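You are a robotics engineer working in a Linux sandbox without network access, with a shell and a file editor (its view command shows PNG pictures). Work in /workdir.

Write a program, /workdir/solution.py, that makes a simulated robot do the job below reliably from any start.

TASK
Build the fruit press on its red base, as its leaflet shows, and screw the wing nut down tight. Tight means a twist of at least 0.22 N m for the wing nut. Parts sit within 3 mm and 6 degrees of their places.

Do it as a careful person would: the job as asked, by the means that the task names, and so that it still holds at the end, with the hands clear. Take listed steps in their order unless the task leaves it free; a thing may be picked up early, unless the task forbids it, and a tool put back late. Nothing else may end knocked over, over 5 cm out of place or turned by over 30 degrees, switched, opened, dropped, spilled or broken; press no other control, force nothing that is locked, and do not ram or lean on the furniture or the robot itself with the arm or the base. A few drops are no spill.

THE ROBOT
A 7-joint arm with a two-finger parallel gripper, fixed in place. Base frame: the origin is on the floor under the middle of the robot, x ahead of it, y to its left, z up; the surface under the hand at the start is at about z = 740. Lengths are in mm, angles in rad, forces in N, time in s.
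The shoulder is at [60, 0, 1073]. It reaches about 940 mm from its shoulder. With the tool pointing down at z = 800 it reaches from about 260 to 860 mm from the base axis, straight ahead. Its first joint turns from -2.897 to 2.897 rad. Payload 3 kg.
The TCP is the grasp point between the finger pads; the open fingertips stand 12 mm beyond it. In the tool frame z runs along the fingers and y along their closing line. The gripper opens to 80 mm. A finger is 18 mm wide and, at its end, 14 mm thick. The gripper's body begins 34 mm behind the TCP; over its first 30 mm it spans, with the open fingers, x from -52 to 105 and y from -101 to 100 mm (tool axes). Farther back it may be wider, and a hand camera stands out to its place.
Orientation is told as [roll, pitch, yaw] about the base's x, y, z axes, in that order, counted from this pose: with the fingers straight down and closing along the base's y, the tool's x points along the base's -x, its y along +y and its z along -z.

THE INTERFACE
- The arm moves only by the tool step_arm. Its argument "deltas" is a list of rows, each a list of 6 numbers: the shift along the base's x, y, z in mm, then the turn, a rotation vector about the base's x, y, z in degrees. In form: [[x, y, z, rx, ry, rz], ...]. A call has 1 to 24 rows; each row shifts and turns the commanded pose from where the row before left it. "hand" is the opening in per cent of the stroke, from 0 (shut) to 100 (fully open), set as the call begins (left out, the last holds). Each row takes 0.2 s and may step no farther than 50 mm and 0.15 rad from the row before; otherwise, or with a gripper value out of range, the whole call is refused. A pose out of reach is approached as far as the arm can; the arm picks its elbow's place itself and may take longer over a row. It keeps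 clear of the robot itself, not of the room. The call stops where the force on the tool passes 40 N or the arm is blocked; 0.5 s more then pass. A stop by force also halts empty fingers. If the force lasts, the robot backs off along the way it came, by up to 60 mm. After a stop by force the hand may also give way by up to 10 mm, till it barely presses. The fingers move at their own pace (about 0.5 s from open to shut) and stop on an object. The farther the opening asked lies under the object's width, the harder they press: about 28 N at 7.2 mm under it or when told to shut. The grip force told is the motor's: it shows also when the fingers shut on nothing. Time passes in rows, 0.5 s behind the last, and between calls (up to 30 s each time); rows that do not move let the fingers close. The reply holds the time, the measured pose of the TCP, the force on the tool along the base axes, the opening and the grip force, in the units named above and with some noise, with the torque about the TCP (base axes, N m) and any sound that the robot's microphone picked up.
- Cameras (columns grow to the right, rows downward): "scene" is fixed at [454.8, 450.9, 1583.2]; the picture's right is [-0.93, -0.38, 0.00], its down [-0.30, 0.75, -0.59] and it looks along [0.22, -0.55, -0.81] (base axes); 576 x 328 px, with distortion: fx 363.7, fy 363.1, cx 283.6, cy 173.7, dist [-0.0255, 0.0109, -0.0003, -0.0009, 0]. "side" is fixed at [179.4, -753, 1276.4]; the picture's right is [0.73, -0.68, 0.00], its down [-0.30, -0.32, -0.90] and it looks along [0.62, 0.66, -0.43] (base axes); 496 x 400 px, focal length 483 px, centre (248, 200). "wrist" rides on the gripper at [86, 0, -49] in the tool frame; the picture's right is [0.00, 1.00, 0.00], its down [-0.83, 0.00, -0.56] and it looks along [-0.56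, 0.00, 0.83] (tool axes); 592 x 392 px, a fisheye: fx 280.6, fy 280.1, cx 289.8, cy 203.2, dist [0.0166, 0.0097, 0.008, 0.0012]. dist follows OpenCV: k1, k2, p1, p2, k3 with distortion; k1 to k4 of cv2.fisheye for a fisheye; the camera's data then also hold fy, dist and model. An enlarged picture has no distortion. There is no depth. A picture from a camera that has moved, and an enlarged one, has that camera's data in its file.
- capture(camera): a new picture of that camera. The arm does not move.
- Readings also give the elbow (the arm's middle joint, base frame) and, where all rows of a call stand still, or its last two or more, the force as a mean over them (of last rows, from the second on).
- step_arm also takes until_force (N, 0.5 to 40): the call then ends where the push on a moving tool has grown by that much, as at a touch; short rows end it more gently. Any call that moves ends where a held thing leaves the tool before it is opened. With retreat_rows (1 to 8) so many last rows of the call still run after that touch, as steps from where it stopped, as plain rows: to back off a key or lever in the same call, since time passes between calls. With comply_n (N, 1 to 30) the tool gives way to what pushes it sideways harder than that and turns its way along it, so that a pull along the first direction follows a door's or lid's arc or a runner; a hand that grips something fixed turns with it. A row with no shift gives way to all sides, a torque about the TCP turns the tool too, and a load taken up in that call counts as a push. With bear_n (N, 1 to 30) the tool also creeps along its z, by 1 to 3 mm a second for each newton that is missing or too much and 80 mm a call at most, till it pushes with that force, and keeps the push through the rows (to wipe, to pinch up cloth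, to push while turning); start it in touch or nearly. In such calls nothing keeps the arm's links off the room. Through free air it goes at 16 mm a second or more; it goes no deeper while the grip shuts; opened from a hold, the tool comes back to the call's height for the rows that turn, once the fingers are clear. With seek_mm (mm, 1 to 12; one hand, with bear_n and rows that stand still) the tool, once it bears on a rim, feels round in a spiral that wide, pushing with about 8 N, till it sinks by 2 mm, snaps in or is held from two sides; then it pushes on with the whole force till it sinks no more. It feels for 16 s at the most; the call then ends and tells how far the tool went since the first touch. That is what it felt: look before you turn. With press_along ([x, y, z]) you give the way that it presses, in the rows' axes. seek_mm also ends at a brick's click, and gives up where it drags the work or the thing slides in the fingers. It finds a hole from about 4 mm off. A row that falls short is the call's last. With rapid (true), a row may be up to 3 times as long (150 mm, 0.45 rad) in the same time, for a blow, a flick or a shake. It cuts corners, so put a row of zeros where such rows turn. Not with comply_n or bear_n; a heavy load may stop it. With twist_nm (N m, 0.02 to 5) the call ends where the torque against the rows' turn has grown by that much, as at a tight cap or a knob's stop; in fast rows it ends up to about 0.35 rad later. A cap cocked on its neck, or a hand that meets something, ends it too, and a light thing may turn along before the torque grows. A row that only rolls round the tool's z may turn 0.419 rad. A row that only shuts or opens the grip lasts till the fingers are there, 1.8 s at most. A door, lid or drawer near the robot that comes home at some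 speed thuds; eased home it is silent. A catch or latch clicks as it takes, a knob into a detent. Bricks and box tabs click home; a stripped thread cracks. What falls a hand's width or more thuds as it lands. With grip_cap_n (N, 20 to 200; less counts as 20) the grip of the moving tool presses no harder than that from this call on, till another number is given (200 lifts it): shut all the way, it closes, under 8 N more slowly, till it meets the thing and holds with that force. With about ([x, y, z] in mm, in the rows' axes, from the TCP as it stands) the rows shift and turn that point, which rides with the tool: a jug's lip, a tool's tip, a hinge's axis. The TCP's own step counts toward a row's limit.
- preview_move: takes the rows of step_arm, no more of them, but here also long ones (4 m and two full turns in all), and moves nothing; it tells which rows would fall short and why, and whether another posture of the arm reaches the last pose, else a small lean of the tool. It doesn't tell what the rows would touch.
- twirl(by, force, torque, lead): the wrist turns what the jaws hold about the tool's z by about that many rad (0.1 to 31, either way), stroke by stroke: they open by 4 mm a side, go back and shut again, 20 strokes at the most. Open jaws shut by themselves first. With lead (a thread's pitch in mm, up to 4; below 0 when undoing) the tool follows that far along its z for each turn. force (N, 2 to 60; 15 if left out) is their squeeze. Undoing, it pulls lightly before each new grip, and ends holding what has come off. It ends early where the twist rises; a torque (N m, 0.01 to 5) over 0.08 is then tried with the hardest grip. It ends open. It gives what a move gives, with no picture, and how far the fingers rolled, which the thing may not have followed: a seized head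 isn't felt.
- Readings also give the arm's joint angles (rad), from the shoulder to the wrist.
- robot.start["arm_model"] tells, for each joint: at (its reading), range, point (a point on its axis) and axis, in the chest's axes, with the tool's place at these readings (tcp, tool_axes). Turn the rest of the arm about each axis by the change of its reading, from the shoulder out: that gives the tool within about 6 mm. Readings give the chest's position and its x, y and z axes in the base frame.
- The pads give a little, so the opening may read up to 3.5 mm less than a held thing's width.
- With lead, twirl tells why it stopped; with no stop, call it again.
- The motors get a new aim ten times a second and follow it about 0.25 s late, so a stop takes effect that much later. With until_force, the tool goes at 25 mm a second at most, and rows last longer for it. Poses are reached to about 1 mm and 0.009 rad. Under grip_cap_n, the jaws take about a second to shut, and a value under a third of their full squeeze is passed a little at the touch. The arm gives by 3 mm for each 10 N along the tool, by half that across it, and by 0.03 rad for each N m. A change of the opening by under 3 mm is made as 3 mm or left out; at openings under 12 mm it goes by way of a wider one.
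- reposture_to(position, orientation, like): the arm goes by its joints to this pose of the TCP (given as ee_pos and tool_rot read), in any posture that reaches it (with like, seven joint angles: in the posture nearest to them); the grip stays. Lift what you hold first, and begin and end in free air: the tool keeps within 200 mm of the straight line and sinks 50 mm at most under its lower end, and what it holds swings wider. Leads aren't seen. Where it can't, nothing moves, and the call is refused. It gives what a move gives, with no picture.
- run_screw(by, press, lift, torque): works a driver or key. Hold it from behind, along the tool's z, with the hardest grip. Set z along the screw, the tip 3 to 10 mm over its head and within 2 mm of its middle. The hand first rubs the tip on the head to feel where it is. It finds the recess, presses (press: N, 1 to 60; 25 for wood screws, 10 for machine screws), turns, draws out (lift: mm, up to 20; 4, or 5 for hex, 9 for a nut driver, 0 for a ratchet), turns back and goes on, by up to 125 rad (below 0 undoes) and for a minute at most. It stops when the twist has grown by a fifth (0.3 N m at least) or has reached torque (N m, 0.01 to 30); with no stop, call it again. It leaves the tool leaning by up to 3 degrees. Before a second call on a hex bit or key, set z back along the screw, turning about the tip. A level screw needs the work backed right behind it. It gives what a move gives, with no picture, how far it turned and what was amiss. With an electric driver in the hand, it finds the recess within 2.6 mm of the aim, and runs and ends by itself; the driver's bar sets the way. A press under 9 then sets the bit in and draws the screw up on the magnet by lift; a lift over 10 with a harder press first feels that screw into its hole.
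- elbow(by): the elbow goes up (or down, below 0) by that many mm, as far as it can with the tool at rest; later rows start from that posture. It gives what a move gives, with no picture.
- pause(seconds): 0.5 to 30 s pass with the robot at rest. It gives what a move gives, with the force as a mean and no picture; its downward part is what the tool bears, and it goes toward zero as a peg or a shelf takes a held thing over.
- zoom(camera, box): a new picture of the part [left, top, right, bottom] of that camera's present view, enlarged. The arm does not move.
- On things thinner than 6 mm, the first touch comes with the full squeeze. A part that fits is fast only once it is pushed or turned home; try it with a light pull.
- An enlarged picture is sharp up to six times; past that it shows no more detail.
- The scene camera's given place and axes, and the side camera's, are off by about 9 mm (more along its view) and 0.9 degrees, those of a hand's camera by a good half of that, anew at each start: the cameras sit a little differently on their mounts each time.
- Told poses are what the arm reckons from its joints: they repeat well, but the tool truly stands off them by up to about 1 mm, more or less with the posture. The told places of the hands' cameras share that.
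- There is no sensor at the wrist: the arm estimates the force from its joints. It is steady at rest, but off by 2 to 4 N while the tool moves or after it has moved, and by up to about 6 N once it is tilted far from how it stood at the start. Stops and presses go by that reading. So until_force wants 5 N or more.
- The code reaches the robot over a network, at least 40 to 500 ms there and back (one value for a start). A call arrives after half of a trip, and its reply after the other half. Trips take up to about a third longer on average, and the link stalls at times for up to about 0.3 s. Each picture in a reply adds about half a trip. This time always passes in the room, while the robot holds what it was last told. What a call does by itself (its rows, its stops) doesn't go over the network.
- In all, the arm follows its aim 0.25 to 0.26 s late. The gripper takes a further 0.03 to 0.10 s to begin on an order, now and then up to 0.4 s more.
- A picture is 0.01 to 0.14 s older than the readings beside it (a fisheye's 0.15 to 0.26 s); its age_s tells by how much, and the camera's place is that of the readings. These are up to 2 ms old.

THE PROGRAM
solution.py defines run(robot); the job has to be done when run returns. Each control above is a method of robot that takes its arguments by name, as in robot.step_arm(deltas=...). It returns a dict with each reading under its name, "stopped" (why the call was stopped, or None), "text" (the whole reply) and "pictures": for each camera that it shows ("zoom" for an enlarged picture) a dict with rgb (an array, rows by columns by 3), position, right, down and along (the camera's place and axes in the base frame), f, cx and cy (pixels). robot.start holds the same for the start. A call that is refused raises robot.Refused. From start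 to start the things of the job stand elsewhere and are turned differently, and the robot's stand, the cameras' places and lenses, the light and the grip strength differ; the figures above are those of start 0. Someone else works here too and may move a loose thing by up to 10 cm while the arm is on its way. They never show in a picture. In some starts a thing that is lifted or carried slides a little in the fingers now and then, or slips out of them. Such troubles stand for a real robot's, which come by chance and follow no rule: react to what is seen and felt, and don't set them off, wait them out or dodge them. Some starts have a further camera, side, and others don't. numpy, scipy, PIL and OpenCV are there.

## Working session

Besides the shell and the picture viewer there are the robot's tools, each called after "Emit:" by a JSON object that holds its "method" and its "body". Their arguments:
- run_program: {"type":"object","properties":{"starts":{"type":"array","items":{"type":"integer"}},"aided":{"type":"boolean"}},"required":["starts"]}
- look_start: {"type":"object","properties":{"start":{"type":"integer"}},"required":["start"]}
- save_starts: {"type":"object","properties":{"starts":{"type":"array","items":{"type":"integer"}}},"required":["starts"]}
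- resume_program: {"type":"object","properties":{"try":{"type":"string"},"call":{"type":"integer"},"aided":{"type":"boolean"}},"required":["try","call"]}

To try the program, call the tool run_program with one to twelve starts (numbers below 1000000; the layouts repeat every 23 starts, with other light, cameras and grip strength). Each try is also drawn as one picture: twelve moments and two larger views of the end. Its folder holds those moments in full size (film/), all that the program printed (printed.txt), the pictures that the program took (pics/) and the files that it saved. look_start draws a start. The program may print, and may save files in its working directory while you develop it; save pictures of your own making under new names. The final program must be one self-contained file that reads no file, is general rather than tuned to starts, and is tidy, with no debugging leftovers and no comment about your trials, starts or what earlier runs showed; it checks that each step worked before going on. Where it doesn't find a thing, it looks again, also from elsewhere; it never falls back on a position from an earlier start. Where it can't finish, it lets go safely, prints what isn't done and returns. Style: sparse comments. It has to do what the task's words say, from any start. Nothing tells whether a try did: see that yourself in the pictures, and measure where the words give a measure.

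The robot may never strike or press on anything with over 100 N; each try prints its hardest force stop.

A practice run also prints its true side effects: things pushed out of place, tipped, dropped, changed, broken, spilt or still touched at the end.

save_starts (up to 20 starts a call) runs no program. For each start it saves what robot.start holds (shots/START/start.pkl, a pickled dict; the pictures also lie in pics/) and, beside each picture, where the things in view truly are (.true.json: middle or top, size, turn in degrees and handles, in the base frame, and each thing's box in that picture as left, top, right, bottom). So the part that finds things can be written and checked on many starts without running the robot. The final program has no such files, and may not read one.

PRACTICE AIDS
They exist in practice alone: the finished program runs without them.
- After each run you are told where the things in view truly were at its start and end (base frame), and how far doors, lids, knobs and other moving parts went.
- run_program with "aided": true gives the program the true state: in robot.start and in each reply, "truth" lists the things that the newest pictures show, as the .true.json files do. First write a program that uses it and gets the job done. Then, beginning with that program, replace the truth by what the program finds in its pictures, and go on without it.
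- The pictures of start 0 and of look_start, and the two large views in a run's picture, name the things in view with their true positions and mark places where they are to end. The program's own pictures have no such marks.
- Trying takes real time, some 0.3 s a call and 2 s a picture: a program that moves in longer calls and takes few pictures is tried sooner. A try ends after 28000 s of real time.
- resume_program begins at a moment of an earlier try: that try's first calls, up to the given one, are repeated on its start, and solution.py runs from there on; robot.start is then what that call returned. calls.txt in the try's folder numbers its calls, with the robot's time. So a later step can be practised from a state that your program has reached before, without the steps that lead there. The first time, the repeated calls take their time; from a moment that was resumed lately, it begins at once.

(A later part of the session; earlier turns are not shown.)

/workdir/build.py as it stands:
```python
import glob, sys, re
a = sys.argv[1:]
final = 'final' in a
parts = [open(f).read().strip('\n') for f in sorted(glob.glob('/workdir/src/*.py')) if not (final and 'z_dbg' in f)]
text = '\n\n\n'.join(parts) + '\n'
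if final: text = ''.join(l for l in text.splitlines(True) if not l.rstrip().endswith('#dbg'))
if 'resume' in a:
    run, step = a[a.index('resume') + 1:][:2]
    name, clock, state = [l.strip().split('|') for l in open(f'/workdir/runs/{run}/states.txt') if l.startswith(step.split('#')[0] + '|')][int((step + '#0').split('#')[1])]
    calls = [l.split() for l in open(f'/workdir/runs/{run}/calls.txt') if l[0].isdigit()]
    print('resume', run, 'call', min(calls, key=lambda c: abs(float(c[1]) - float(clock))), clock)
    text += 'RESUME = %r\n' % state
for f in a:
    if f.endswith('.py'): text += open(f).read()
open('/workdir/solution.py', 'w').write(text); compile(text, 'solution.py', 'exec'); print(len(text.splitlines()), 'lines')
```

```bash
cd /workdir && grep -v preview $(ls -d runs/* | tail -1)/log.txt | grep -v '] nut 1' | cut -c1-190 | head -70
```

```text
[-1 0] grip pressing block 1.5 [  0.   0. -19.] 0.0 [ 807.63 -206.33  759.28] [2.36 0.   0.  ] 64 8.52
[0 800] last look pressing block [-1.71  5.38] 0.04 0.06 0.0
[0 800] MISSED pressing block 2 it is not where it was seen
[12 916] examined pressing block [ 590.64 -285.64  765.31] [([590.8, -285.6, 764.4], 1.57, 0.57), ([590.8, -285.6, 764.4], 1.57, 0.56)]
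[25 1034] unwind [2.073, -0.904, -2.293, 1.349, -0.578, 1.515, 0.309]
[25 1034] repostured [ 474.9   -64.1  1140.2    -0.15   -0.      0.  ] [-0.19, -0.436, 0.033, 2.339, 0.014, 1.237, -0.014]
[28 1052] examined pressing block [ 590.79 -285.73  765.29] [([590.7, -285.9, 764.3], 1.57, 0.56), ([590.7, -285.9, 764.2], 1.57, 0.56), ([590.2, -285.4, 765.3], 1.54, 0.42)]
[36 1119] examined pressing block [637.64 102.66 769.93] [([664.0, 91.3, 771.8], 0.95, 0.28), ([661.0, 83.6, 771.9], 0.96, 0.26), ([669.6, 103.3, 785.4], 1.45, 0.23)]
[40 1151] examined pressing block [656.88 127.12 765.67] [([664.5, 146.8, 781.1], 1.46, 0.31), ([660.0, 135.1, 780.9], 1.46, 0.31), ([675.9, 120.5, 771.5], 0.99, 0.26)]
[48 1208] examined pressing block [ 590.42 -286.75  768.03] [([590.8, -285.2, 764.1], 1.57, 0.59), ([590.7, -285.2, 764.1], 1.57, 0.58), ([589.9, -286.2, 767.5], 1.56, 0.29)]
[56 1277] examined pressing block [660.03 156.84 779.83] [([685.5, 146.3, 773.9], 1.02, 0.28), ([686.4, 149.5, 772.6], 1.0, 0.27), ([676.9, 123.1, 771.4], 1.0, 0.23)]
[60 1304] examined pressing block [671.21 187.02 762.91] [([688.7, 154.1, 770.7], 0.98, 0.28), ([690.1, 158.7, 771.4], 0.97, 0.27), ([698.5, 181.1, 771.6], 0.98, 0.27)]
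[64 1330] examined pressing block [697.15 180.44 766.92] [([683.0, 162.2, 779.5], 1.25, 0.22), ([684.8, 167.0, 774.1], 1.14, 0.22), ([690.8, 154.6, 772.8], 1.09, 0.19)]
[68 1357] unwind [1.958, -0.942, -1.314, 2.175, -0.873, 1.368, -0.812]
[68 1357] repostured [ 474.9   -63.4  1140.2    -0.16   -0.      0.  ] [-0.194, -0.436, 0.035, 2.339, 0.017, 1.237, -0.01]
[72 1393] examined pressing block [657.44 154.3  771.  ] [([678.3, 123.8, 769.6], 0.99, 0.26), ([685.7, 148.7, 773.0], 0.96, 0.25), ([676.2, 121.2, 771.8], 0.97, 0.24)]
[76 1421] examined pressing block [646.08 176.38 762.74] [([694.7, 169.3, 770.2], 0.92, 0.23), ([676.1, 150.5, 770.2], 0.95, 0.18), ([646.4, 176.8, 762.5], 0.82, 0.09)]
[76 1421] found pressing block [ 591.31 -297.18  764.07] 1.6167340984043164 1.5693372351650392 3.0892902195606324 0.5920350458088092
[76 1421] grip pressing block 12.6 [ -0.    -0.   -19.16] 1.27 [ 590.43 -278.05  764.1 ] [-1.52 -0.3   0.  ] 64 20.0
[77 1443] last look pressing block [-0.06 -1.29] 0.76 0.58 0.0
[77 1443] set down [ 519.85 -240.07  766.04] [-0.48  0.92  0.  ] -0.35
[78 1462] held pressing block [ 0.12  0.   -0.2 ] -1.8 deg 0.72
[78 1462] down at 1.0086852637663242 [ 526.88 -243.18  747.98]
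[78 1462] grip pressing block 0.0 [  0.   0. -19.] 0.0 [ 526.88 -243.18  759.28] [-0.53  0.    0.  ] 64 20.0
[79 1475] last look pressing block [-0.36  0.19] 0.8 0.75 0.0
[80 1488] held pressing block [ 0.03  0.   -0.11] 0.1 deg 0.95
[80 1488] release [ 709.9 -100.1  873. ] 48.0 of 47.5
[81 1502] seat pressing block 0.64
[81 1502] grip thrust collar 7.3 [  0.     0.   -16.72] 0.45 [ 795.97 -415.03  757.  ] [2.08 0.45 0.  ] 46 20.0
[82 1509] last look thrust collar [ 0.61 -0.6 ] 0.74 0.7 0.0
[83 1526] held thrust collar [-0.39  0.    0.7 ] 0.6 deg 0.86
[83 1526] release [ 710.2 -100.5  876.8] 41.2 of 41.5
[84 1538] seat thrust collar 0.66
[84 1538] grip wing nut 0.4 [  0.   0. -17.] 0.0 [599.3  143.35 757.28] [-0.7  0.   0. ] 41 20.0
[85 1543] last look wing nut [0.58 0.4 ] 0.71 0.69 0.0
[86 1558] held wing nut [ 0.69  0.   -0.08] 0.7 deg 0.81
[86 1558] release [ 709.2 -100.   897.4] 22.4 of 32.5
[98 1794]   rest [0.17, -0.46, 0.23]
[98 1794]   rest [0.07, 0.28, 0.33]
[98 1794]   rest [0.13, 0.17, 0.32]
[98 1794]   rest [0.02, -0.64, 0.73]
```

```bash
cd /workdir && rm -rf src_v6 && cp -r src src_v6 && python3 build.py final && grep -n -E "dbg|open\(|pickle|truth|RESUME|experiment|save_state|load_state|note\(|keep\(" solution.py; awk 'length > 120 {print "long: "FNR}' solution.py; python3 -m pyflakes solution.py 2>&1 | head; grep -n "#" solution.py | cut -c1-130; diff src_v4/f_job.py src/f_job.py | grep '^>' | grep -v '#dbg' | head -90
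```

```text
1720 lines
python3.13: No module named pyflakes
72:# ---------------------------------------------------------------- pictures
73:# A shape is an array of edge points, each row a place and a tangent. A solid's edges also
74:# have the normals of the two faces that meet there.
286:# ---------------------------------------------------------------- the parts
287:# Heights count from a part's foot; seats, the spindle's tip and the pockets' rim from the table.
612:# ---------------------------------------------------------------- the arm
777:# ---------------------------------------------------------------- the bench: what lies where, and safe ways over it
822:    # ------------------------------------------------------------ keeping clear
926:    # ------------------------------------------------------------ looking
1118:# ---------------------------------------------------------------- the job
1251:    # ------------------------------------------------------------ in the hand
1349:    # ------------------------------------------------------------ taking a part in any pose
1531:    # ------------------------------------------------------------ rings, which go over the spindle
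1557:    # ------------------------------------------------------------ staves
1638:    # ------------------------------------------------------------ the wing nut
>     """The tilt in which the hand can set the held part down: upright if it can, else on its side, else None.
> 
>     A ring may be left leaning; it rocks the rest of the way. The thin strainer has no side to stand on.
>     """
>     kind = hold.kind
>     if kind is NUT:
>         steep = (np.pi / 2, 1.75, 1.9) if abs(hold.spin) > 1 else ()
>     else:
>         steep = (.6, 1.1, 1.37) if kind is STRAINER else (np.pi / 2,)
>     for tilt in -np.sign(hold.pitch) * np.r_[0 if kind is STAVE else (0, .2, .35), steep]:
>         steepest, fall = (1.4, 13) if kind is STRAINER and abs(tilt) > 1.2 else (1.02, 1.5)
>         if abs(pitch) < steepest and (kind is STAVE and tilt or hold.hang(pitch) > sag(pitch) - fall):
>         first = ['finding the parts'] if self.bench.rack is None else []
>         return first + names[len(self.bench.placed):] + ['tightening the wing nut']
>                 gone = [part] + [other for other in bench.loose if ORDER.index(other.kind) < ORDER.index(part.kind)]
>         slack = 16 if kind is NUT else 3.5
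>             if apart(part.p, seat.p) < 7 and abs(part.p[2] - seat.p[2]) < slack and part.tilt < .15:
>             beyond = p - UP * 10, np.multiply(angles, [1, 1.08, 1])
>             if arm.could_go(bench.way(p, angles, self.hold) + [(p, angles), beyond]):
>         if abs(tilt) < 1:
>             bench.loose.append(Part(part.kind, level(part.p, bench.table), part.yaw + part.spin, 1.))
>         elif part.kind in (NUT, STRAINER):
>             self.lost = part.kind, part.p
>         else:
>             bench.loose.append(part)
>         for end, yaw, height in product(ends, yaws, (14,) if kind is NUT and part.tilt > 1 else kind.grip_heights):
>             skew = abs(wrapped(pose.spin, np.pi / 2))
>             if kind is NUT and abs(pose.spin) > np.pi / 4:
>                 skew, most = 1.5 + skew, 1.85 if 1 < part.tilt < 2 else 1.64
>             elif kind is NUT:
>                 most = .45
>             else:
>                 skew, most = 10 * skew * (kind is STAVE), 4 if part.tilt < .4 else 8
>             if righted > .3 or skew > most:
>                 inverted = abs(upright) > 1.8
>                 if kind is STAVE and (kind.height - height) * np.cos(upright) > 24 or kind.two_way and inverted:
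>                 hold = Hold(kind, -np.array([ahead, aside, kind.height - up if inverted else up]), upright, pose.spin)
>                     detour = 0 if fits_at_once(hold) else 8 if abs(tilt) < 1 else 30 if kind is STAVE else 60
>             failures = sum(np.abs((np.r_[p, angles] - old) / [15, 15, 15, .4, .2, 1]).max() < 1
>                            for old in self.failed_grips)
>         movable = bench.loose + [other for other in bench.placed if other.kind is part.kind is STAVE]
>             poses = [(p + shift * step, angles, 0)
>                      for p, angles, shift in islice(self.drags(part, posts), 1) for step in (0, .5, 1)]
>     def can_slide(self, p, angles, posts):
>         return reachable(p, angles, 8) and self.bench.room(p, angles, 0, posts) > 1.5
> 
>         bench, options = self.bench, []
>                 if p[2] > bench.table + sag(pitch) and self.can_slide(p, angles, posts):
>                     cost = 10 * abs(pitch) + strain(p, yaw) + cramp(p, angles) + apart(point, part.middle) / 6
>                     options.append((cost, p, angles))
>         """The ways to slide the part into the open, the best first: the TCP's start, the angles and the shift."""
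>             opened = bench.openness(points + shift, posts) - bench.openness(points, posts)
>             return opened - 2 * snag - np.linalg.norm(shift) / 25
>             if all(self.can_slide(p + shift * step, angles, posts) for step in steps[::-1]):
>         free = [pocket for pocket in bench.seats(STAVE)
>                 if np.maximum(*gaps(pocket.edges[:, :3], fallen)).min(initial=9) > 1]
>             mates = [other for other in upright
>                      if (np.abs(np.abs((other.p - stave.p) @ stave.axes) - [0, 38, 0]) < 4).all()]
>                             cost = (10 * abs(pitch) + 3 * inward + 40 * max(-pitch if inward else pitch, 0)
>                                     + 20 * failures - min(room, 6) - 10 * (not mates))
>         fits = [fit([view], lambda x, _: placed(STAVE_TOP, level(x, stave.p[2]), turn(x[2])),
>                     [*(stave.p + turn(yaw) @ [0, aside, 0])[:2], yaw], [2, 2, .03]) for aside in (0, -1.5, 1.5)]
>         x, share = max(fits, key=lambda result: result[1])
>         flanks = [line(across * y + 2 * UP, across * y + 20 * UP, 6) for y in (-12.5, 12.5)]
>         hub = np.vstack([circle(11.6, 22), circle(12.5, 21)] + flanks)
```

Emit:
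{"method": "run_program", "body": {"starts": [58,59,60,61,63,64,66,67,68,69,70,71]}}

```text
start 58: the program ran to its end; ended at 913 s after 732 calls; force stops 0; side effects: none; picture: runs/053_start58/film.png
truly, at the start (base frame, mm): oak stave middle [724.0, 168.0, 788.0], turned -168.0 degrees; oak stave middle [731.0, 131.0, 788.0], turned -168.0 degrees; oak stave middle [739.0, 94.0, 788.0], turned -168.0 degrees; oak stave middle [746.0, 56.0, 788.0], turned -168.0 degrees; oak stave middle [754.0, 19.0, 788.0], turned -168.0 degrees; oak stave middle [769.0, 177.0, 788.0], turned -168.0 degrees; oak stave middle [776.0, 140.0, 788.0], turned -168.0 degrees; oak stave middle [784.0, 103.0, 788.0], turned -168.0 degrees; oak stave middle [791.0, 66.0, 788.0], turned -168.0 degrees; oak stave middle [799.0, 28.0, 788.0], turned -168.0 degrees; strainer plate middle [444.0, -73.0, 748.0], turned 47.0 degrees; pressing plate middle [592.0, -237.0, 753.0], turned 121.0 degrees; pressing block middle [707.0, -290.0, 752.0], turned 5.0 degrees; pressing block middle [414.0, -309.0, 752.0], turned -170.0 degrees; thrust collar middle [689.0, -173.0, 744.0], turned 148.0 degrees; top hoop middle [558.0, 331.0, 746.0], turned -26.0 degrees
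truly, at the end (base frame, mm): oak stave middle [622.0, -27.0, 813.0], turned -144.0 degrees; oak stave middle [623.0, 27.0, 812.0], turned 144.0 degrees; oak stave middle [646.0, -44.0, 812.0], turned -108.0 degrees; oak stave middle [646.0, 44.0, 812.0], turned 108.0 degrees; oak stave middle [614.0, 0.0, 812.0], turned 0.0 degrees; oak stave middle [674.0, 44.0, 812.0], turned 72.0 degrees; oak stave middle [706.0, 0.0, 812.0], turned 0.0 degrees; oak stave middle [674.0, -44.0, 812.0], turned -72.0 degrees; oak stave middle [697.0, 27.0, 812.0], turned -144.0 degrees; oak stave middle [697.0, -27.0, 812.0], turned -36.0 degrees; strainer plate middle [660.0, 0.0, 778.0], turned 60.0 degrees; pressing plate middle [660.0, 1.0, 799.0], turned 151.0 degrees; pressing block middle [660.0, 0.0, 824.0], turned 35.0 degrees; pressing block middle [660.0, 0.0, 848.0], turned -125.0 degrees; thrust collar middle [660.0, 0.0, 864.0], turned 178.0 degrees; top hoop middle [660.0, 0.0, 854.0], turned -55.0 degrees
The press is built and its wing nut is tight.

start 59: the program ran to its end; ended at 1024 s after 727 calls; force stops 0; side effects: none; picture: runs/053_start59/film.png
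truly, at the start (base frame, mm): oak stave middle [687.0, 148.0, 788.0], turned 174.0 degrees; oak stave middle [684.0, 110.0, 788.0], turned 174.0 degrees; oak stave middle [680.0, 73.0, 788.0], turned 174.0 degrees; oak stave middle [676.0, 35.0, 788.0], turned 174.0 degrees; oak stave middle [672.0, -3.0, 788.0], turned 174.0 degrees; oak stave middle [733.0, 143.0, 788.0], turned 174.0 degrees; oak stave middle [729.0, 106.0, 788.0], turned 174.0 degrees; oak stave middle [725.0, 68.0, 788.0], turned 174.0 degrees; oak stave middle [722.0, 30.0, 788.0], turned 174.0 degrees; oak stave middle [718.0, -8.0, 788.0], turned 174.0 degrees; strainer plate middle [565.0, -280.0, 748.0], turned 3.0 degrees; pressing plate middle [712.0, -249.0, 753.0], turned -91.0 degrees; pressing block middle [465.0, -99.0, 752.0], turned 120.0 degrees; pressing block middle [738.0, -490.0, 752.0], turned 175.0 degrees; thrust collar middle [660.0, -387.0, 744.0], turned 109.0 degrees; top hoop middle [507.0, 111.0, 746.0], turned -32.0 degrees
truly, at the end (base frame, mm): oak stave middle [624.0, -56.0, 812.0], turned 72.0 degrees; oak stave middle [573.0, -127.0, 812.0], turned -144.0 degrees; oak stave middle [647.0, -73.0, 813.0], turned -144.0 degrees; oak stave middle [595.0, -144.0, 812.0], turned -108.0 degrees; oak stave middle [564.0, -100.0, 813.0], turned 180.0 degrees; oak stave middle [656.0, -100.0, 813.0], turned 0.0 degrees; oak stave middle [624.0, -144.0, 813.0], turned -72.0 degrees; oak stave middle [573.0, -73.0, 813.0], turned 144.0 degrees; oak stave middle [648.0, -128.0, 813.0], turned -35.0 degrees; oak stave middle [595.0, -57.0, 813.0], turned 108.0 degrees; strainer plate middle [610.0, -100.0, 778.0], turned 16.0 degrees; pressing plate middle [610.0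, -100.0, 799.0], turned -86.0 degrees; pressing block middle [610.0, -100.0, 824.0], turned 125.0 degrees; pressing block middle [610.0, -100.0, 848.0], turned 12.0 degrees; thrust collar middle [610.0, -100.0, 864.0], turned 128.0 degrees; top hoop middle [612.0, -101.0, 854.0], turned -55.0 degrees
The press is built and its wing nut is tight.

start 60: the program ran to its end; ended at 1008 s after 761 calls; force stops 0; side effects: none; picture: runs/053_start60/film.png
truly, at the start (base frame, mm): oak stave middle [794.0, 165.0, 788.0], turned 178.0 degrees; oak stave middle [793.0, 127.0, 788.0], turned 178.0 degrees; oak stave middle [792.0, 89.0, 788.0], turned 178.0 degrees; oak stave middle [790.0, 51.0, 788.0], turned 178.0 degrees; oak stave middle [789.0, 13.0, 788.0], turned 178.0 degrees; oak stave middle [840.0, 163.0, 788.0], turned 178.0 degrees; oak stave middle [839.0, 125.0, 788.0], turned 178.0 degrees; oak stave middle [838.0, 87.0, 788.0], turned 178.0 degrees; oak stave middle [836.0, 49.0, 788.0], turned 178.0 degrees; oak stave middle [835.0, 11.0, 788.0], turned 178.0 degrees; strainer plate middle [632.0, 5.0, 748.0], turned 84.0 degrees; pressing plate middle [622.0, -191.0, 753.0], turned -37.0 degrees; pressing block middle [588.0, -85.0, 752.0], turned 65.0 degrees; pressing block middle [486.0, -172.0, 752.0], turned -141.0 degrees; thrust collar middle [644.0, -333.0, 744.0], turned 126.0 degrees; top hoop middle [651.0, 298.0, 746.0], turned -120.0 degrees
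truly, at the end (base frame, mm): oak stave middle [724.0, -56.0, 812.0], turned 72.0 degrees; oak stave middle [673.0, -127.0, 812.0], turned -144.0 degrees; oak stave middle [747.0, -73.0, 812.0], turned -144.0 degrees; oak stave middle [696.0, -144.0, 812.0], turned -108.0 degrees; oak stave middle [664.0, -100.0, 812.0], turned 180.0 degrees; oak stave middle [756.0, -100.0, 812.0], turned 0.0 degrees; oak stave middle [724.0, -144.0, 812.0], turned -72.0 degrees; oak stave middle [673.0, -73.0, 812.0], turned 144.0 degrees; oak stave middle [748.0, -127.0, 813.0], turned -36.0 degrees; oak stave middle [696.0, -56.0, 812.0], turned 108.0 degrees; strainer plate middle [709.0, -100.0, 778.0], turned 92.0 degrees; pressing plate middle [710.0, -100.0, 799.0], turned -61.0 degrees; pressing block middle [710.0, -100.0, 824.0], turned 65.0 degrees; pressing block middle [710.0, -100.0, 848.0], turned -129.0 degrees; thrust collar middle [710.0, -100.0, 864.0], turned 148.0 degrees; top hoop middle [710.0, -101.0, 854.0], turned -157.0 degrees
strainer: it slipped out of the fingers; trying again
The press is built and its wing nut is tight.

start 61: the program ran to its end; ended at 1251 s after 861 calls; force stops 0; side effects: none; picture: runs/053_start61/film.png
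truly, at the start (base frame, mm): oak stave middle [694.0, 349.0, 788.0], turned 170.0 degrees; oak stave middle [687.0, 311.0, 788.0], turned 170.0 degrees; oak stave middle [680.0, 274.0, 788.0], turned 170.0 degrees; oak stave middle [673.0, 237.0, 788.0], turned 170.0 degrees; oak stave middle [667.0, 199.0, 788.0], turned 170.0 degrees; oak stave middle [739.0, 341.0, 788.0], turned 170.0 degrees; oak stave middle [732.0, 303.0, 788.0], turned 170.0 degrees; oak stave middle [725.0, 266.0, 788.0], turned 170.0 degrees; oak stave middle [719.0, 229.0, 788.0], turned 170.0 degrees; oak stave middle [712.0, 191.0, 788.0], turned 170.0 degrees; strainer plate middle [487.0, 45.0, 748.0], turned -123.0 degrees; pressing plate middle [649.0, -100.0, 753.0], turned 146.0 degrees; pressing block middle [622.0, -369.0, 752.0], turned 86.0 degrees; pressing block middle [523.0, -166.0, 752.0], turned -127.0 degrees; thrust collar middle [698.0, 38.0, 744.0], turned 79.0 degrees; top hoop middle [512.0, 244.0, 746.0], turned 73.0 degrees
truly, at the end (base frame, mm): oak stave middle [625.0, 6.0, 812.0], turned -72.0 degrees; oak stave middle [573.0, 77.0, 812.0], turned 144.0 degrees; oak stave middle [647.0, 77.0, 812.0], turned -144.0 degrees; oak stave middle [596.0, 94.0, 812.0], turned 108.0 degrees; oak stave middle [564.0, 50.0, 812.0], turned 180.0 degrees; oak stave middle [624.0, 94.0, 812.0], turned -108.0 degrees; oak stave middle [656.0, 50.0, 812.0], turned 0.0 degrees; oak stave middle [572.0, 23.0, 812.0], turned -144.0 degrees; oak stave middle [647.0, 23.0, 812.0], turned -36.0 degrees; oak stave middle [595.0, 6.0, 812.0], turned -108.0 degrees; strainer plate middle [610.0, 50.0, 778.0], turned -128.0 degrees; pressing plate middle [610.0, 50.0,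 799.0], turned 180.0 degrees; pressing block middle [610.0, 50.0, 848.0], turned 167.0 degrees; pressing block middle [610.0, 50.0, 824.0], turned -107.0 degrees; thrust collar middle [698.0, 38.0, 744.0], turned 79.0 degrees; top hoop middle [610.0, 51.0, 853.0], turned 48.0 degrees
Stopped: the thrust collar was not found. Not done: thrust collar, wing nut, tightening the wing nut

start 63: the program ran to its end; ended at 828 s after 723 calls; force stops 0; side effects: none; picture: runs/053_start63/film.png
truly, at the start (base frame, mm): oak stave middle [388.0, 696.0, 788.0], turned -134.0 degrees; oak stave middle [415.0, 669.0, 788.0], turned -134.0 degrees; oak stave middle [442.0, 643.0, 788.0], turned -134.0 degrees; oak stave middle [469.0, 616.0, 788.0], turned -134.0 degrees; oak stave middle [497.0, 590.0, 788.0], turned -134.0 degrees; oak stave middle [420.0, 729.0, 788.0], turned -134.0 degrees; oak stave middle [447.0, 702.0, 788.0], turned -134.0 degrees; oak stave middle [474.0, 676.0, 788.0], turned -134.0 degrees; oak stave middle [502.0, 649.0, 788.0], turned -134.0 degrees; oak stave middle [529.0, 622.0, 788.0], turned -134.0 degrees; strainer plate middle [823.0, 316.0, 748.0], turned -179.0 degrees; pressing plate middle [412.0, 432.0, 753.0], turned 21.0 degrees; pressing block middle [539.0, 192.0, 752.0], turned 7.0 degrees; pressing block middle [725.0, 444.0, 752.0], turned -103.0 degrees; thrust collar middle [629.0, 306.0, 744.0], turned 160.0 degrees; top hoop middle [261.0, 563.0, 746.0], turned -46.0 degrees
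truly, at the end (base frame, mm): oak stave middle [578.0, 446.0, 812.0], turned -27.0 degrees; oak stave middle [531.0, 421.0, 812.0], turned -99.0 degrees; oak stave middle [545.0, 512.0, 812.0], turned -99.0 degrees; oak stave middle [558.0, 426.0, 812.0], turned -63.0 degrees; oak stave middle [505.0, 434.0, 812.0], turned -135.0 degrees; oak stave middle [516.0, 508.0, 812.0], turned 117.0 degrees; oak stave middle [570.0, 499.0, 812.0], turned 45.0 degrees; oak stave middle [492.0, 459.0, 812.0], turned -171.0 degrees; oak stave middle [583.0, 474.0, 812.0], turned 9.0 degrees; oak stave middle [497.0, 488.0, 812.0], turned 153.0 degrees; strainer plate middle [538.0, 467.0, 778.0], turned 59.0 degrees; pressing plate middle [537.0, 467.0, 799.0], turned 20.0 degrees; pressing block middle [538.0, 467.0, 848.0], turned 36.0 degrees; pressing block middle [537.0, 468.0, 824.0], turned -104.0 degrees; thrust collar middle [537.0, 467.0, 864.0], turned -155.0 degrees; top hoop middle [537.0, 467.0, 853.0], turned -78.0 degrees
The press is built and its wing nut is tight.

start 64: the program ran to its end; ended at 1096 s after 757 calls; force stops 0; side effects: none; picture: runs/053_start64/film.png
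truly, at the start (base frame, mm): oak stave middle [719.0, 111.0, 788.0], turned -176.0 degrees; oak stave middle [721.0, 74.0, 788.0], turned -176.0 degrees; oak stave middle [724.0, 36.0, 788.0], turned -176.0 degrees; oak stave middle [726.0, -2.0, 788.0], turned -176.0 degrees; oak stave middle [729.0, -40.0, 788.0], turned -176.0 degrees; oak stave middle [765.0, 114.0, 788.0], turned -176.0 degrees; oak stave middle [767.0, 77.0, 788.0], turned -176.0 degrees; oak stave middle [770.0, 39.0, 788.0], turned -176.0 degrees; oak stave middle [772.0, 1.0, 788.0], turned -176.0 degrees; oak stave middle [775.0, -37.0, 788.0], turned -176.0 degrees; strainer plate middle [535.0, -244.0, 748.0], turned -124.0 degrees; pressing plate middle [525.0, -142.0, 753.0], turned 92.0 degrees; pressing block middle [718.0, -276.0, 752.0], turned 169.0 degrees; pressing block middle [725.0, -357.0, 752.0], turned 148.0 degrees; thrust collar middle [651.0, -366.0, 744.0], turned -65.0 degrees; top hoop middle [515.0, 201.0, 746.0], turned -40.0 degrees
truly, at the end (base frame, mm): oak stave middle [674.0, -106.0, 812.0], turned 72.0 degrees; oak stave middle [623.0, -177.0, 812.0], turned -143.0 degrees; oak stave middle [697.0, -123.0, 812.0], turned -144.0 degrees; oak stave middle [646.0, -194.0, 812.0], turned -108.0 degrees; oak stave middle [614.0, -150.0, 812.0], turned -180.0 degrees; oak stave middle [706.0, -150.0, 812.0], turned 0.0 degrees; oak stave middle [674.0, -194.0, 812.0], turned -72.0 degrees; oak stave middle [622.0, -123.0, 812.0], turned 143.0 degrees; oak stave middle [697.0, -177.0, 812.0], turned -36.0 degrees; oak stave middle [646.0, -106.0, 812.0], turned 108.0 degrees; strainer plate middle [660.0, -150.0, 778.0], turned -131.0 degrees; pressing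 plate middle [660.0, -150.0, 799.0], turned 93.0 degrees; pressing block middle [661.0, -150.0, 824.0], turned 80.0 degrees; pressing block middle [660.0, -151.0, 848.0], turned 163.0 degrees; thrust collar middle [660.0, -151.0, 864.0], turned -50.0 degrees; top hoop middle [660.0, -150.0, 853.0], turned -72.0 degrees
The press is built and its wing nut is tight.

start 66: the program ran to its end; ended at 844 s after 726 calls; force stops 0; side effects: none; picture: runs/053_start66/film.png
truly, at the start (base frame, mm): oak stave middle [758.0, 370.0, 788.0], turned 174.0 degrees; oak stave middle [754.0, 332.0, 788.0], turned 174.0 degrees; oak stave middle [750.0, 294.0, 788.0], turned 174.0 degrees; oak stave middle [746.0, 257.0, 788.0], turned 174.0 degrees; oak stave middle [742.0, 219.0, 788.0], turned 174.0 degrees; oak stave middle [804.0, 365.0, 788.0], turned 174.0 degrees; oak stave middle [800.0, 327.0, 788.0], turned 174.0 degrees; oak stave middle [796.0, 289.0, 788.0], turned 174.0 degrees; oak stave middle [792.0, 252.0, 788.0], turned 174.0 degrees; oak stave middle [788.0, 214.0, 788.0], turned 174.0 degrees; strainer plate middle [771.0, -322.0, 748.0], turned 55.0 degrees; pressing plate middle [806.0, -96.0, 753.0], turned -165.0 degrees; pressing block middle [684.0, -84.0, 752.0], turned 15.0 degrees; pressing block middle [649.0, -162.0, 752.0], turned 102.0 degrees; thrust collar middle [627.0, -247.0, 744.0], turned 71.0 degrees; top hoop middle [550.0, 271.0, 746.0], turned -34.0 degrees
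truly, at the end (base frame, mm): oak stave middle [724.0, 6.0, 812.0], turned -72.0 degrees; oak stave middle [673.0, 77.0, 812.0], turned 144.0 degrees; oak stave middle [747.0, 77.0, 813.0], turned -144.0 degrees; oak stave middle [696.0, 94.0, 812.0], turned 108.0 degrees; oak stave middle [664.0, 50.0, 812.0], turned -180.0 degrees; oak stave middle [724.0, 94.0, 812.0], turned 72.0 degrees; oak stave middle [756.0, 50.0, 812.0], turned 0.0 degrees; oak stave middle [673.0, 23.0, 812.0], turned -144.0 degrees; oak stave middle [747.0, 23.0, 812.0], turned -36.0 degrees; oak stave middle [696.0, 6.0, 812.0], turned -108.0 degrees; strainer plate middle [709.0, 50.0, 778.0], turned 84.0 degrees; pressing plate middle [709.0, 50.0, 799.0], turned -146.0 degrees; pressing block middle [709.0, 50.0, 824.0], turned 79.0 degrees; pressing block middle [709.0, 50.0, 848.0], turned 121.0 degrees; thrust collar middle [710.0, 50.0, 864.0], turned 106.0 degrees; top hoop middle [710.0, 51.0, 854.0], turned -60.0 degrees
The press is built and its wing nut is tight.

start 67: the program ran to its end; ended at 1015 s after 786 calls; force stops 0; side effects: none; picture: runs/053_start67/film.png
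truly, at the start (base frame, mm): oak stave middle [659.0, 285.0, 788.0], turned -178.0 degrees; oak stave middle [660.0, 247.0, 788.0], turned -178.0 degrees; oak stave middle [661.0, 209.0, 788.0], turned -178.0 degrees; oak stave middle [663.0, 171.0, 788.0], turned -178.0 degrees; oak stave middle [664.0, 133.0, 788.0], turned -178.0 degrees; oak stave middle [705.0, 287.0, 788.0], turned -178.0 degrees; oak stave middle [706.0, 249.0, 788.0], turned -178.0 degrees; oak stave middle [707.0, 211.0, 788.0], turned -178.0 degrees; oak stave middle [709.0, 173.0, 788.0], turned -178.0 degrees; oak stave middle [710.0, 135.0, 788.0], turned -178.0 degrees; strainer plate middle [690.0, -143.0, 748.0], turned 82.0 degrees; pressing plate middle [554.0, -255.0, 753.0], turned 122.0 degrees; pressing block middle [624.0, -393.0, 752.0], turned -73.0 degrees; pressing block middle [525.0, -404.0, 752.0], turned -130.0 degrees; thrust collar middle [727.0, -416.0, 744.0], turned 117.0 degrees; top hoop middle [396.0, -120.0, 746.0], turned -60.0 degrees
truly, at the end (base frame, mm): oak stave middle [624.0, -94.0, 812.0], turned -72.0 degrees; oak stave middle [573.0, -77.0, 813.0], turned -144.0 degrees; oak stave middle [647.0, -23.0, 813.0], turned -144.0 degrees; oak stave middle [596.0, -94.0, 812.0], turned -108.0 degrees; oak stave middle [564.0, -50.0, 812.0], turned 180.0 degrees; oak stave middle [624.0, -6.0, 812.0], turned 72.0 degrees; oak stave middle [656.0, -50.0, 813.0], turned 0.0 degrees; oak stave middle [573.0, -23.0, 812.0], turned 144.0 degrees; oak stave middle [647.0, -77.0, 812.0], turned -36.0 degrees; oak stave middle [596.0, -7.0, 813.0], turned 108.0 degrees; strainer plate middle [610.0, -50.0, 778.0], turned 98.0 degrees; pressing plate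 middle [610.0, -51.0, 799.0], turned 146.0 degrees; pressing block middle [611.0, -51.0, 824.0], turned -50.0 degrees; pressing block middle [610.0, -50.0, 848.0], turned -90.0 degrees; thrust collar middle [610.0, -50.0, 864.0], turned 140.0 degrees; top hoop middle [609.0, -51.0, 854.0], turned -81.0 degrees
top hoop: it is not where it was seen; trying again
The press is built and its wing nut is tight.

start 68: the program ran to its end; ended at 878 s after 768 calls; force stops 0; side effects: none; picture: runs/053_start68/film.png
truly, at the start (base frame, mm): oak stave middle [653.0, 212.0, 788.0], turned -163.0 degrees; oak stave middle [664.0, 176.0, 788.0], turned -163.0 degrees; oak stave middle [675.0, 140.0, 788.0], turned -163.0 degrees; oak stave middle [686.0, 103.0, 788.0], turned -163.0 degrees; oak stave middle [698.0, 67.0, 788.0], turned -163.0 degrees; oak stave middle [697.0, 226.0, 788.0], turned -163.0 degrees; oak stave middle [708.0, 190.0, 788.0], turned -163.0 degrees; oak stave middle [719.0, 153.0, 788.0], turned -163.0 degrees; oak stave middle [730.0, 117.0, 788.0], turned -163.0 degrees; oak stave middle [741.0, 81.0, 788.0], turned -163.0 degrees; strainer plate middle [710.0, -68.0, 748.0], turned -2.0 degrees; pressing plate middle [457.0, -321.0, 753.0], turned -160.0 degrees; pressing block middle [428.0, -128.0, 752.0], turned 10.0 degrees; pressing block middle [587.0, -265.0, 752.0], turned -10.0 degrees; thrust collar middle [720.0, -169.0, 744.0], turned 1.0 degrees; top hoop middle [471.0, 222.0, 746.0], turned 84.0 degrees
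truly, at the end (base frame, mm): oak stave middle [624.0, -94.0, 812.0], turned -72.0 degrees; oak stave middle [573.0, -77.0, 812.0], turned -144.0 degrees; oak stave middle [647.0, -77.0, 812.0], turned -36.0 degrees; oak stave middle [596.0, -6.0, 812.0], turned 108.0 degrees; oak stave middle [564.0, -50.0, 812.0], turned 180.0 degrees; oak stave middle [624.0, -6.0, 812.0], turned 72.0 degrees; oak stave middle [656.0, -50.0, 812.0], turned 0.0 degrees; oak stave middle [573.0, -23.0, 812.0], turned 144.0 degrees; oak stave middle [647.0, -23.0, 812.0], turned -144.0 degrees; oak stave middle [596.0, -94.0, 812.0], turned -108.0 degrees; strainer plate middle [610.0, -50.0, 778.0], turned 3.0 degrees; pressing plate middle [610.0, -50.0, 799.0], turned -123.0 degrees; pressing block middle [610.0, -50.0, 824.0], turned 20.0 degrees; pressing block middle [610.0, -51.0, 848.0], turned 14.0 degrees; thrust collar middle [610.0, -50.0, 864.0], turned 10.0 degrees; top hoop middle [609.0, -51.0, 853.0], turned 48.0 degrees
pressing plate: it is not where it was seen; trying again
The press is built and its wing nut is tight.

start 69: the program ran to its end; ended at 899 s after 718 calls; force stops 0; side effects: none; picture: runs/053_start69/film.png
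truly, at the start (base frame, mm): oak stave middle [815.0, 195.0, 788.0], turned 178.0 degrees; oak stave middle [813.0, 157.0, 788.0], turned 178.0 degrees; oak stave middle [812.0, 119.0, 788.0], turned 178.0 degrees; oak stave middle [810.0, 81.0, 788.0], turned 178.0 degrees; oak stave middle [809.0, 44.0, 788.0], turned 178.0 degrees; oak stave middle [861.0, 193.0, 788.0], turned 178.0 degrees; oak stave middle [859.0, 156.0, 788.0], turned 178.0 degrees; oak stave middle [858.0, 118.0, 788.0], turned 178.0 degrees; oak stave middle [856.0, 80.0, 788.0], turned 178.0 degrees; oak stave middle [855.0, 42.0, 788.0], turned 178.0 degrees; strainer plate middle [650.0, -193.0, 748.0], turned 86.0 degrees; pressing plate middle [857.0, -177.0, 753.0], turned 155.0 degrees; pressing block middle [656.0, -312.0, 752.0], turned 166.0 degrees; pressing block middle [689.0, -455.0, 752.0], turned -137.0 degrees; thrust collar middle [796.0, -443.0, 744.0], turned -31.0 degrees; top hoop middle [622.0, -3.0, 746.0], turned 141.0 degrees
truly, at the end (base frame, mm): oak stave middle [774.0, -144.0, 812.0], turned -73.0 degrees; oak stave middle [723.0, -127.0, 812.0], turned -144.0 degrees; oak stave middle [797.0, -73.0, 812.0], turned -144.0 degrees; oak stave middle [746.0, -144.0, 812.0], turned -108.0 degrees; oak stave middle [714.0, -100.0, 812.0], turned 180.0 degrees; oak stave middle [806.0, -100.0, 812.0], turned 180.0 degrees; oak stave middle [774.0, -56.0, 812.0], turned 72.0 degrees; oak stave middle [723.0, -73.0, 812.0], turned 144.0 degrees; oak stave middle [797.0, -127.0, 812.0], turned -36.0 degrees; oak stave middle [746.0, -57.0, 813.0], turned 108.0 degrees; strainer plate middle [760.0, -100.0, 778.0], turned 69.0 degrees; pressing plate middle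 [760.0, -99.0, 799.0], turned 131.0 degrees; pressing block middle [761.0, -100.0, 824.0], turned -173.0 degrees; pressing block middle [761.0, -99.0, 848.0], turned -115.0 degrees; thrust collar middle [760.0, -99.0, 864.0], turned 132.0 degrees; top hoop middle [761.0, -100.0, 854.0], turned 128.0 degrees
The press is built and its wing nut is tight.

start 70: the program ran to its end; ended at 1008 s after 809 calls; force stops 0; side effects: none; picture: runs/053_start70/film.png
truly, at the start (base frame, mm): oak stave middle [688.0, 187.0, 788.0], turned 145.0 degrees; oak stave middle [666.0, 156.0, 788.0], turned 145.0 degrees; oak stave middle [644.0, 125.0, 788.0], turned 145.0 degrees; oak stave middle [622.0, 94.0, 788.0], turned 145.0 degrees; oak stave middle [600.0, 63.0, 788.0], turned 145.0 degrees; oak stave middle [726.0, 160.0, 788.0], turned 145.0 degrees; oak stave middle [704.0, 129.0, 788.0], turned 145.0 degrees; oak stave middle [682.0, 98.0, 788.0], turned 145.0 degrees; oak stave middle [660.0, 67.0, 788.0], turned 145.0 degrees; oak stave middle [638.0, 36.0, 788.0], turned 145.0 degrees; strainer plate middle [379.0, -283.0, 748.0], turned -81.0 degrees; pressing plate middle [558.0, -308.0, 753.0], turned -76.0 degrees; pressing block middle [655.0, -456.0, 752.0], turned -127.0 degrees; pressing block middle [717.0, -210.0, 752.0], turned -154.0 degrees; thrust collar middle [519.0, -472.0, 744.0], turned -103.0 degrees; top hoop middle [407.0, -99.0, 746.0], turned 172.0 degrees
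truly, at the end (base frame, mm): oak stave middle [656.0, -149.0, 812.0], turned 0.0 degrees; oak stave middle [624.0, -193.0, 812.0], turned -72.0 degrees; oak stave middle [573.0, -123.0, 813.0], turned 144.0 degrees; oak stave middle [647.0, -177.0, 813.0], turned -36.0 degrees; oak stave middle [596.0, -106.0, 813.0], turned 108.0 degrees; oak stave middle [624.0, -106.0, 812.0], turned 72.0 degrees; oak stave middle [573.0, -177.0, 812.0], turned -144.0 degrees; oak stave middle [647.0, -123.0, 812.0], turned -144.0 degrees; oak stave middle [596.0, -194.0, 812.0], turned -107.0 degrees; oak stave middle [564.0, -150.0, 812.0], turned -180.0 degrees; strainer plate middle [611.0, -150.0, 778.0], turned -51.0 degrees; pressing plate middle [610.0, -150.0, 799.0], turned -62.0 degrees; pressing block middle [610.0, -151.0, 848.0], turned -112.0 degrees; pressing block middle [610.0, -150.0, 824.0], turned 176.0 degrees; thrust collar middle [610.0, -150.0, 864.0], turned -54.0 degrees; top hoop middle [610.0, -149.0, 854.0], turned -129.0 degrees
pressing plate: it slipped out of the fingers; trying again
thrust collar: it is not where it was seen; trying again
The press is built and its wing nut is tight.

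start 71: the program ran to its end; ended at 890 s after 760 calls; force stops 0; side effects: none; picture: runs/053_start71/film.png
truly, at the start (base frame, mm): oak stave middle [769.0, 215.0, 788.0], turned 171.0 degrees; oak stave middle [764.0, 178.0, 788.0], turned 171.0 degrees; oak stave middle [758.0, 140.0, 788.0], turned 171.0 degrees; oak stave middle [752.0, 103.0, 788.0], turned 171.0 degrees; oak stave middle [746.0, 65.0, 788.0], turned 171.0 degrees; oak stave middle [815.0, 208.0, 788.0], turned 171.0 degrees; oak stave middle [809.0, 171.0, 788.0], turned 171.0 degrees; oak stave middle [803.0, 133.0, 788.0], turned 171.0 degrees; oak stave middle [798.0, 96.0, 788.0], turned 171.0 degrees; oak stave middle [792.0, 58.0, 788.0], turned 171.0 degrees; strainer plate middle [599.0, -480.0, 748.0], turned -137.0 degrees; pressing plate middle [814.0, -367.0, 753.0], turned 135.0 degrees; pressing block middle [669.0, -273.0, 752.0], turned 72.0 degrees; pressing block middle [634.0, -380.0, 752.0], turned -107.0 degrees; thrust collar middle [580.0, -130.0, 744.0], turned -160.0 degrees; top hoop middle [587.0, -10.0, 746.0], turned -174.0 degrees
truly, at the end (base frame, mm): oak stave middle [724.0, -56.0, 812.0], turned 72.0 degrees; oak stave middle [673.0, -127.0, 813.0], turned -144.0 degrees; oak stave middle [747.0, -73.0, 812.0], turned -144.0 degrees; oak stave middle [696.0, -144.0, 813.0], turned -108.0 degrees; oak stave middle [664.0, -100.0, 812.0], turned 180.0 degrees; oak stave middle [756.0, -100.0, 812.0], turned 0.0 degrees; oak stave middle [724.0, -144.0, 812.0], turned -72.0 degrees; oak stave middle [673.0, -73.0, 812.0], turned 144.0 degrees; oak stave middle [747.0, -127.0, 812.0], turned -37.0 degrees; oak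 stave middle [696.0, -56.0, 812.0], turned 108.0 degrees; strainer plate middle [710.0, -100.0, 778.0], turned -108.0 degrees; pressing plate middle [711.0, -99.0, 799.0], turned -13.0 degrees; pressing block middle [710.0, -99.0, 824.0], turned 107.0 degrees; pressing block middle [711.0, -100.0, 848.0], turned -86.0 degrees; thrust collar middle [710.0, -100.0, 864.0], turned -173.0 degrees; top hoop middle [709.0, -100.0, 854.0], turned 178.0 degrees
The press is built and its wing nut is tight.
```

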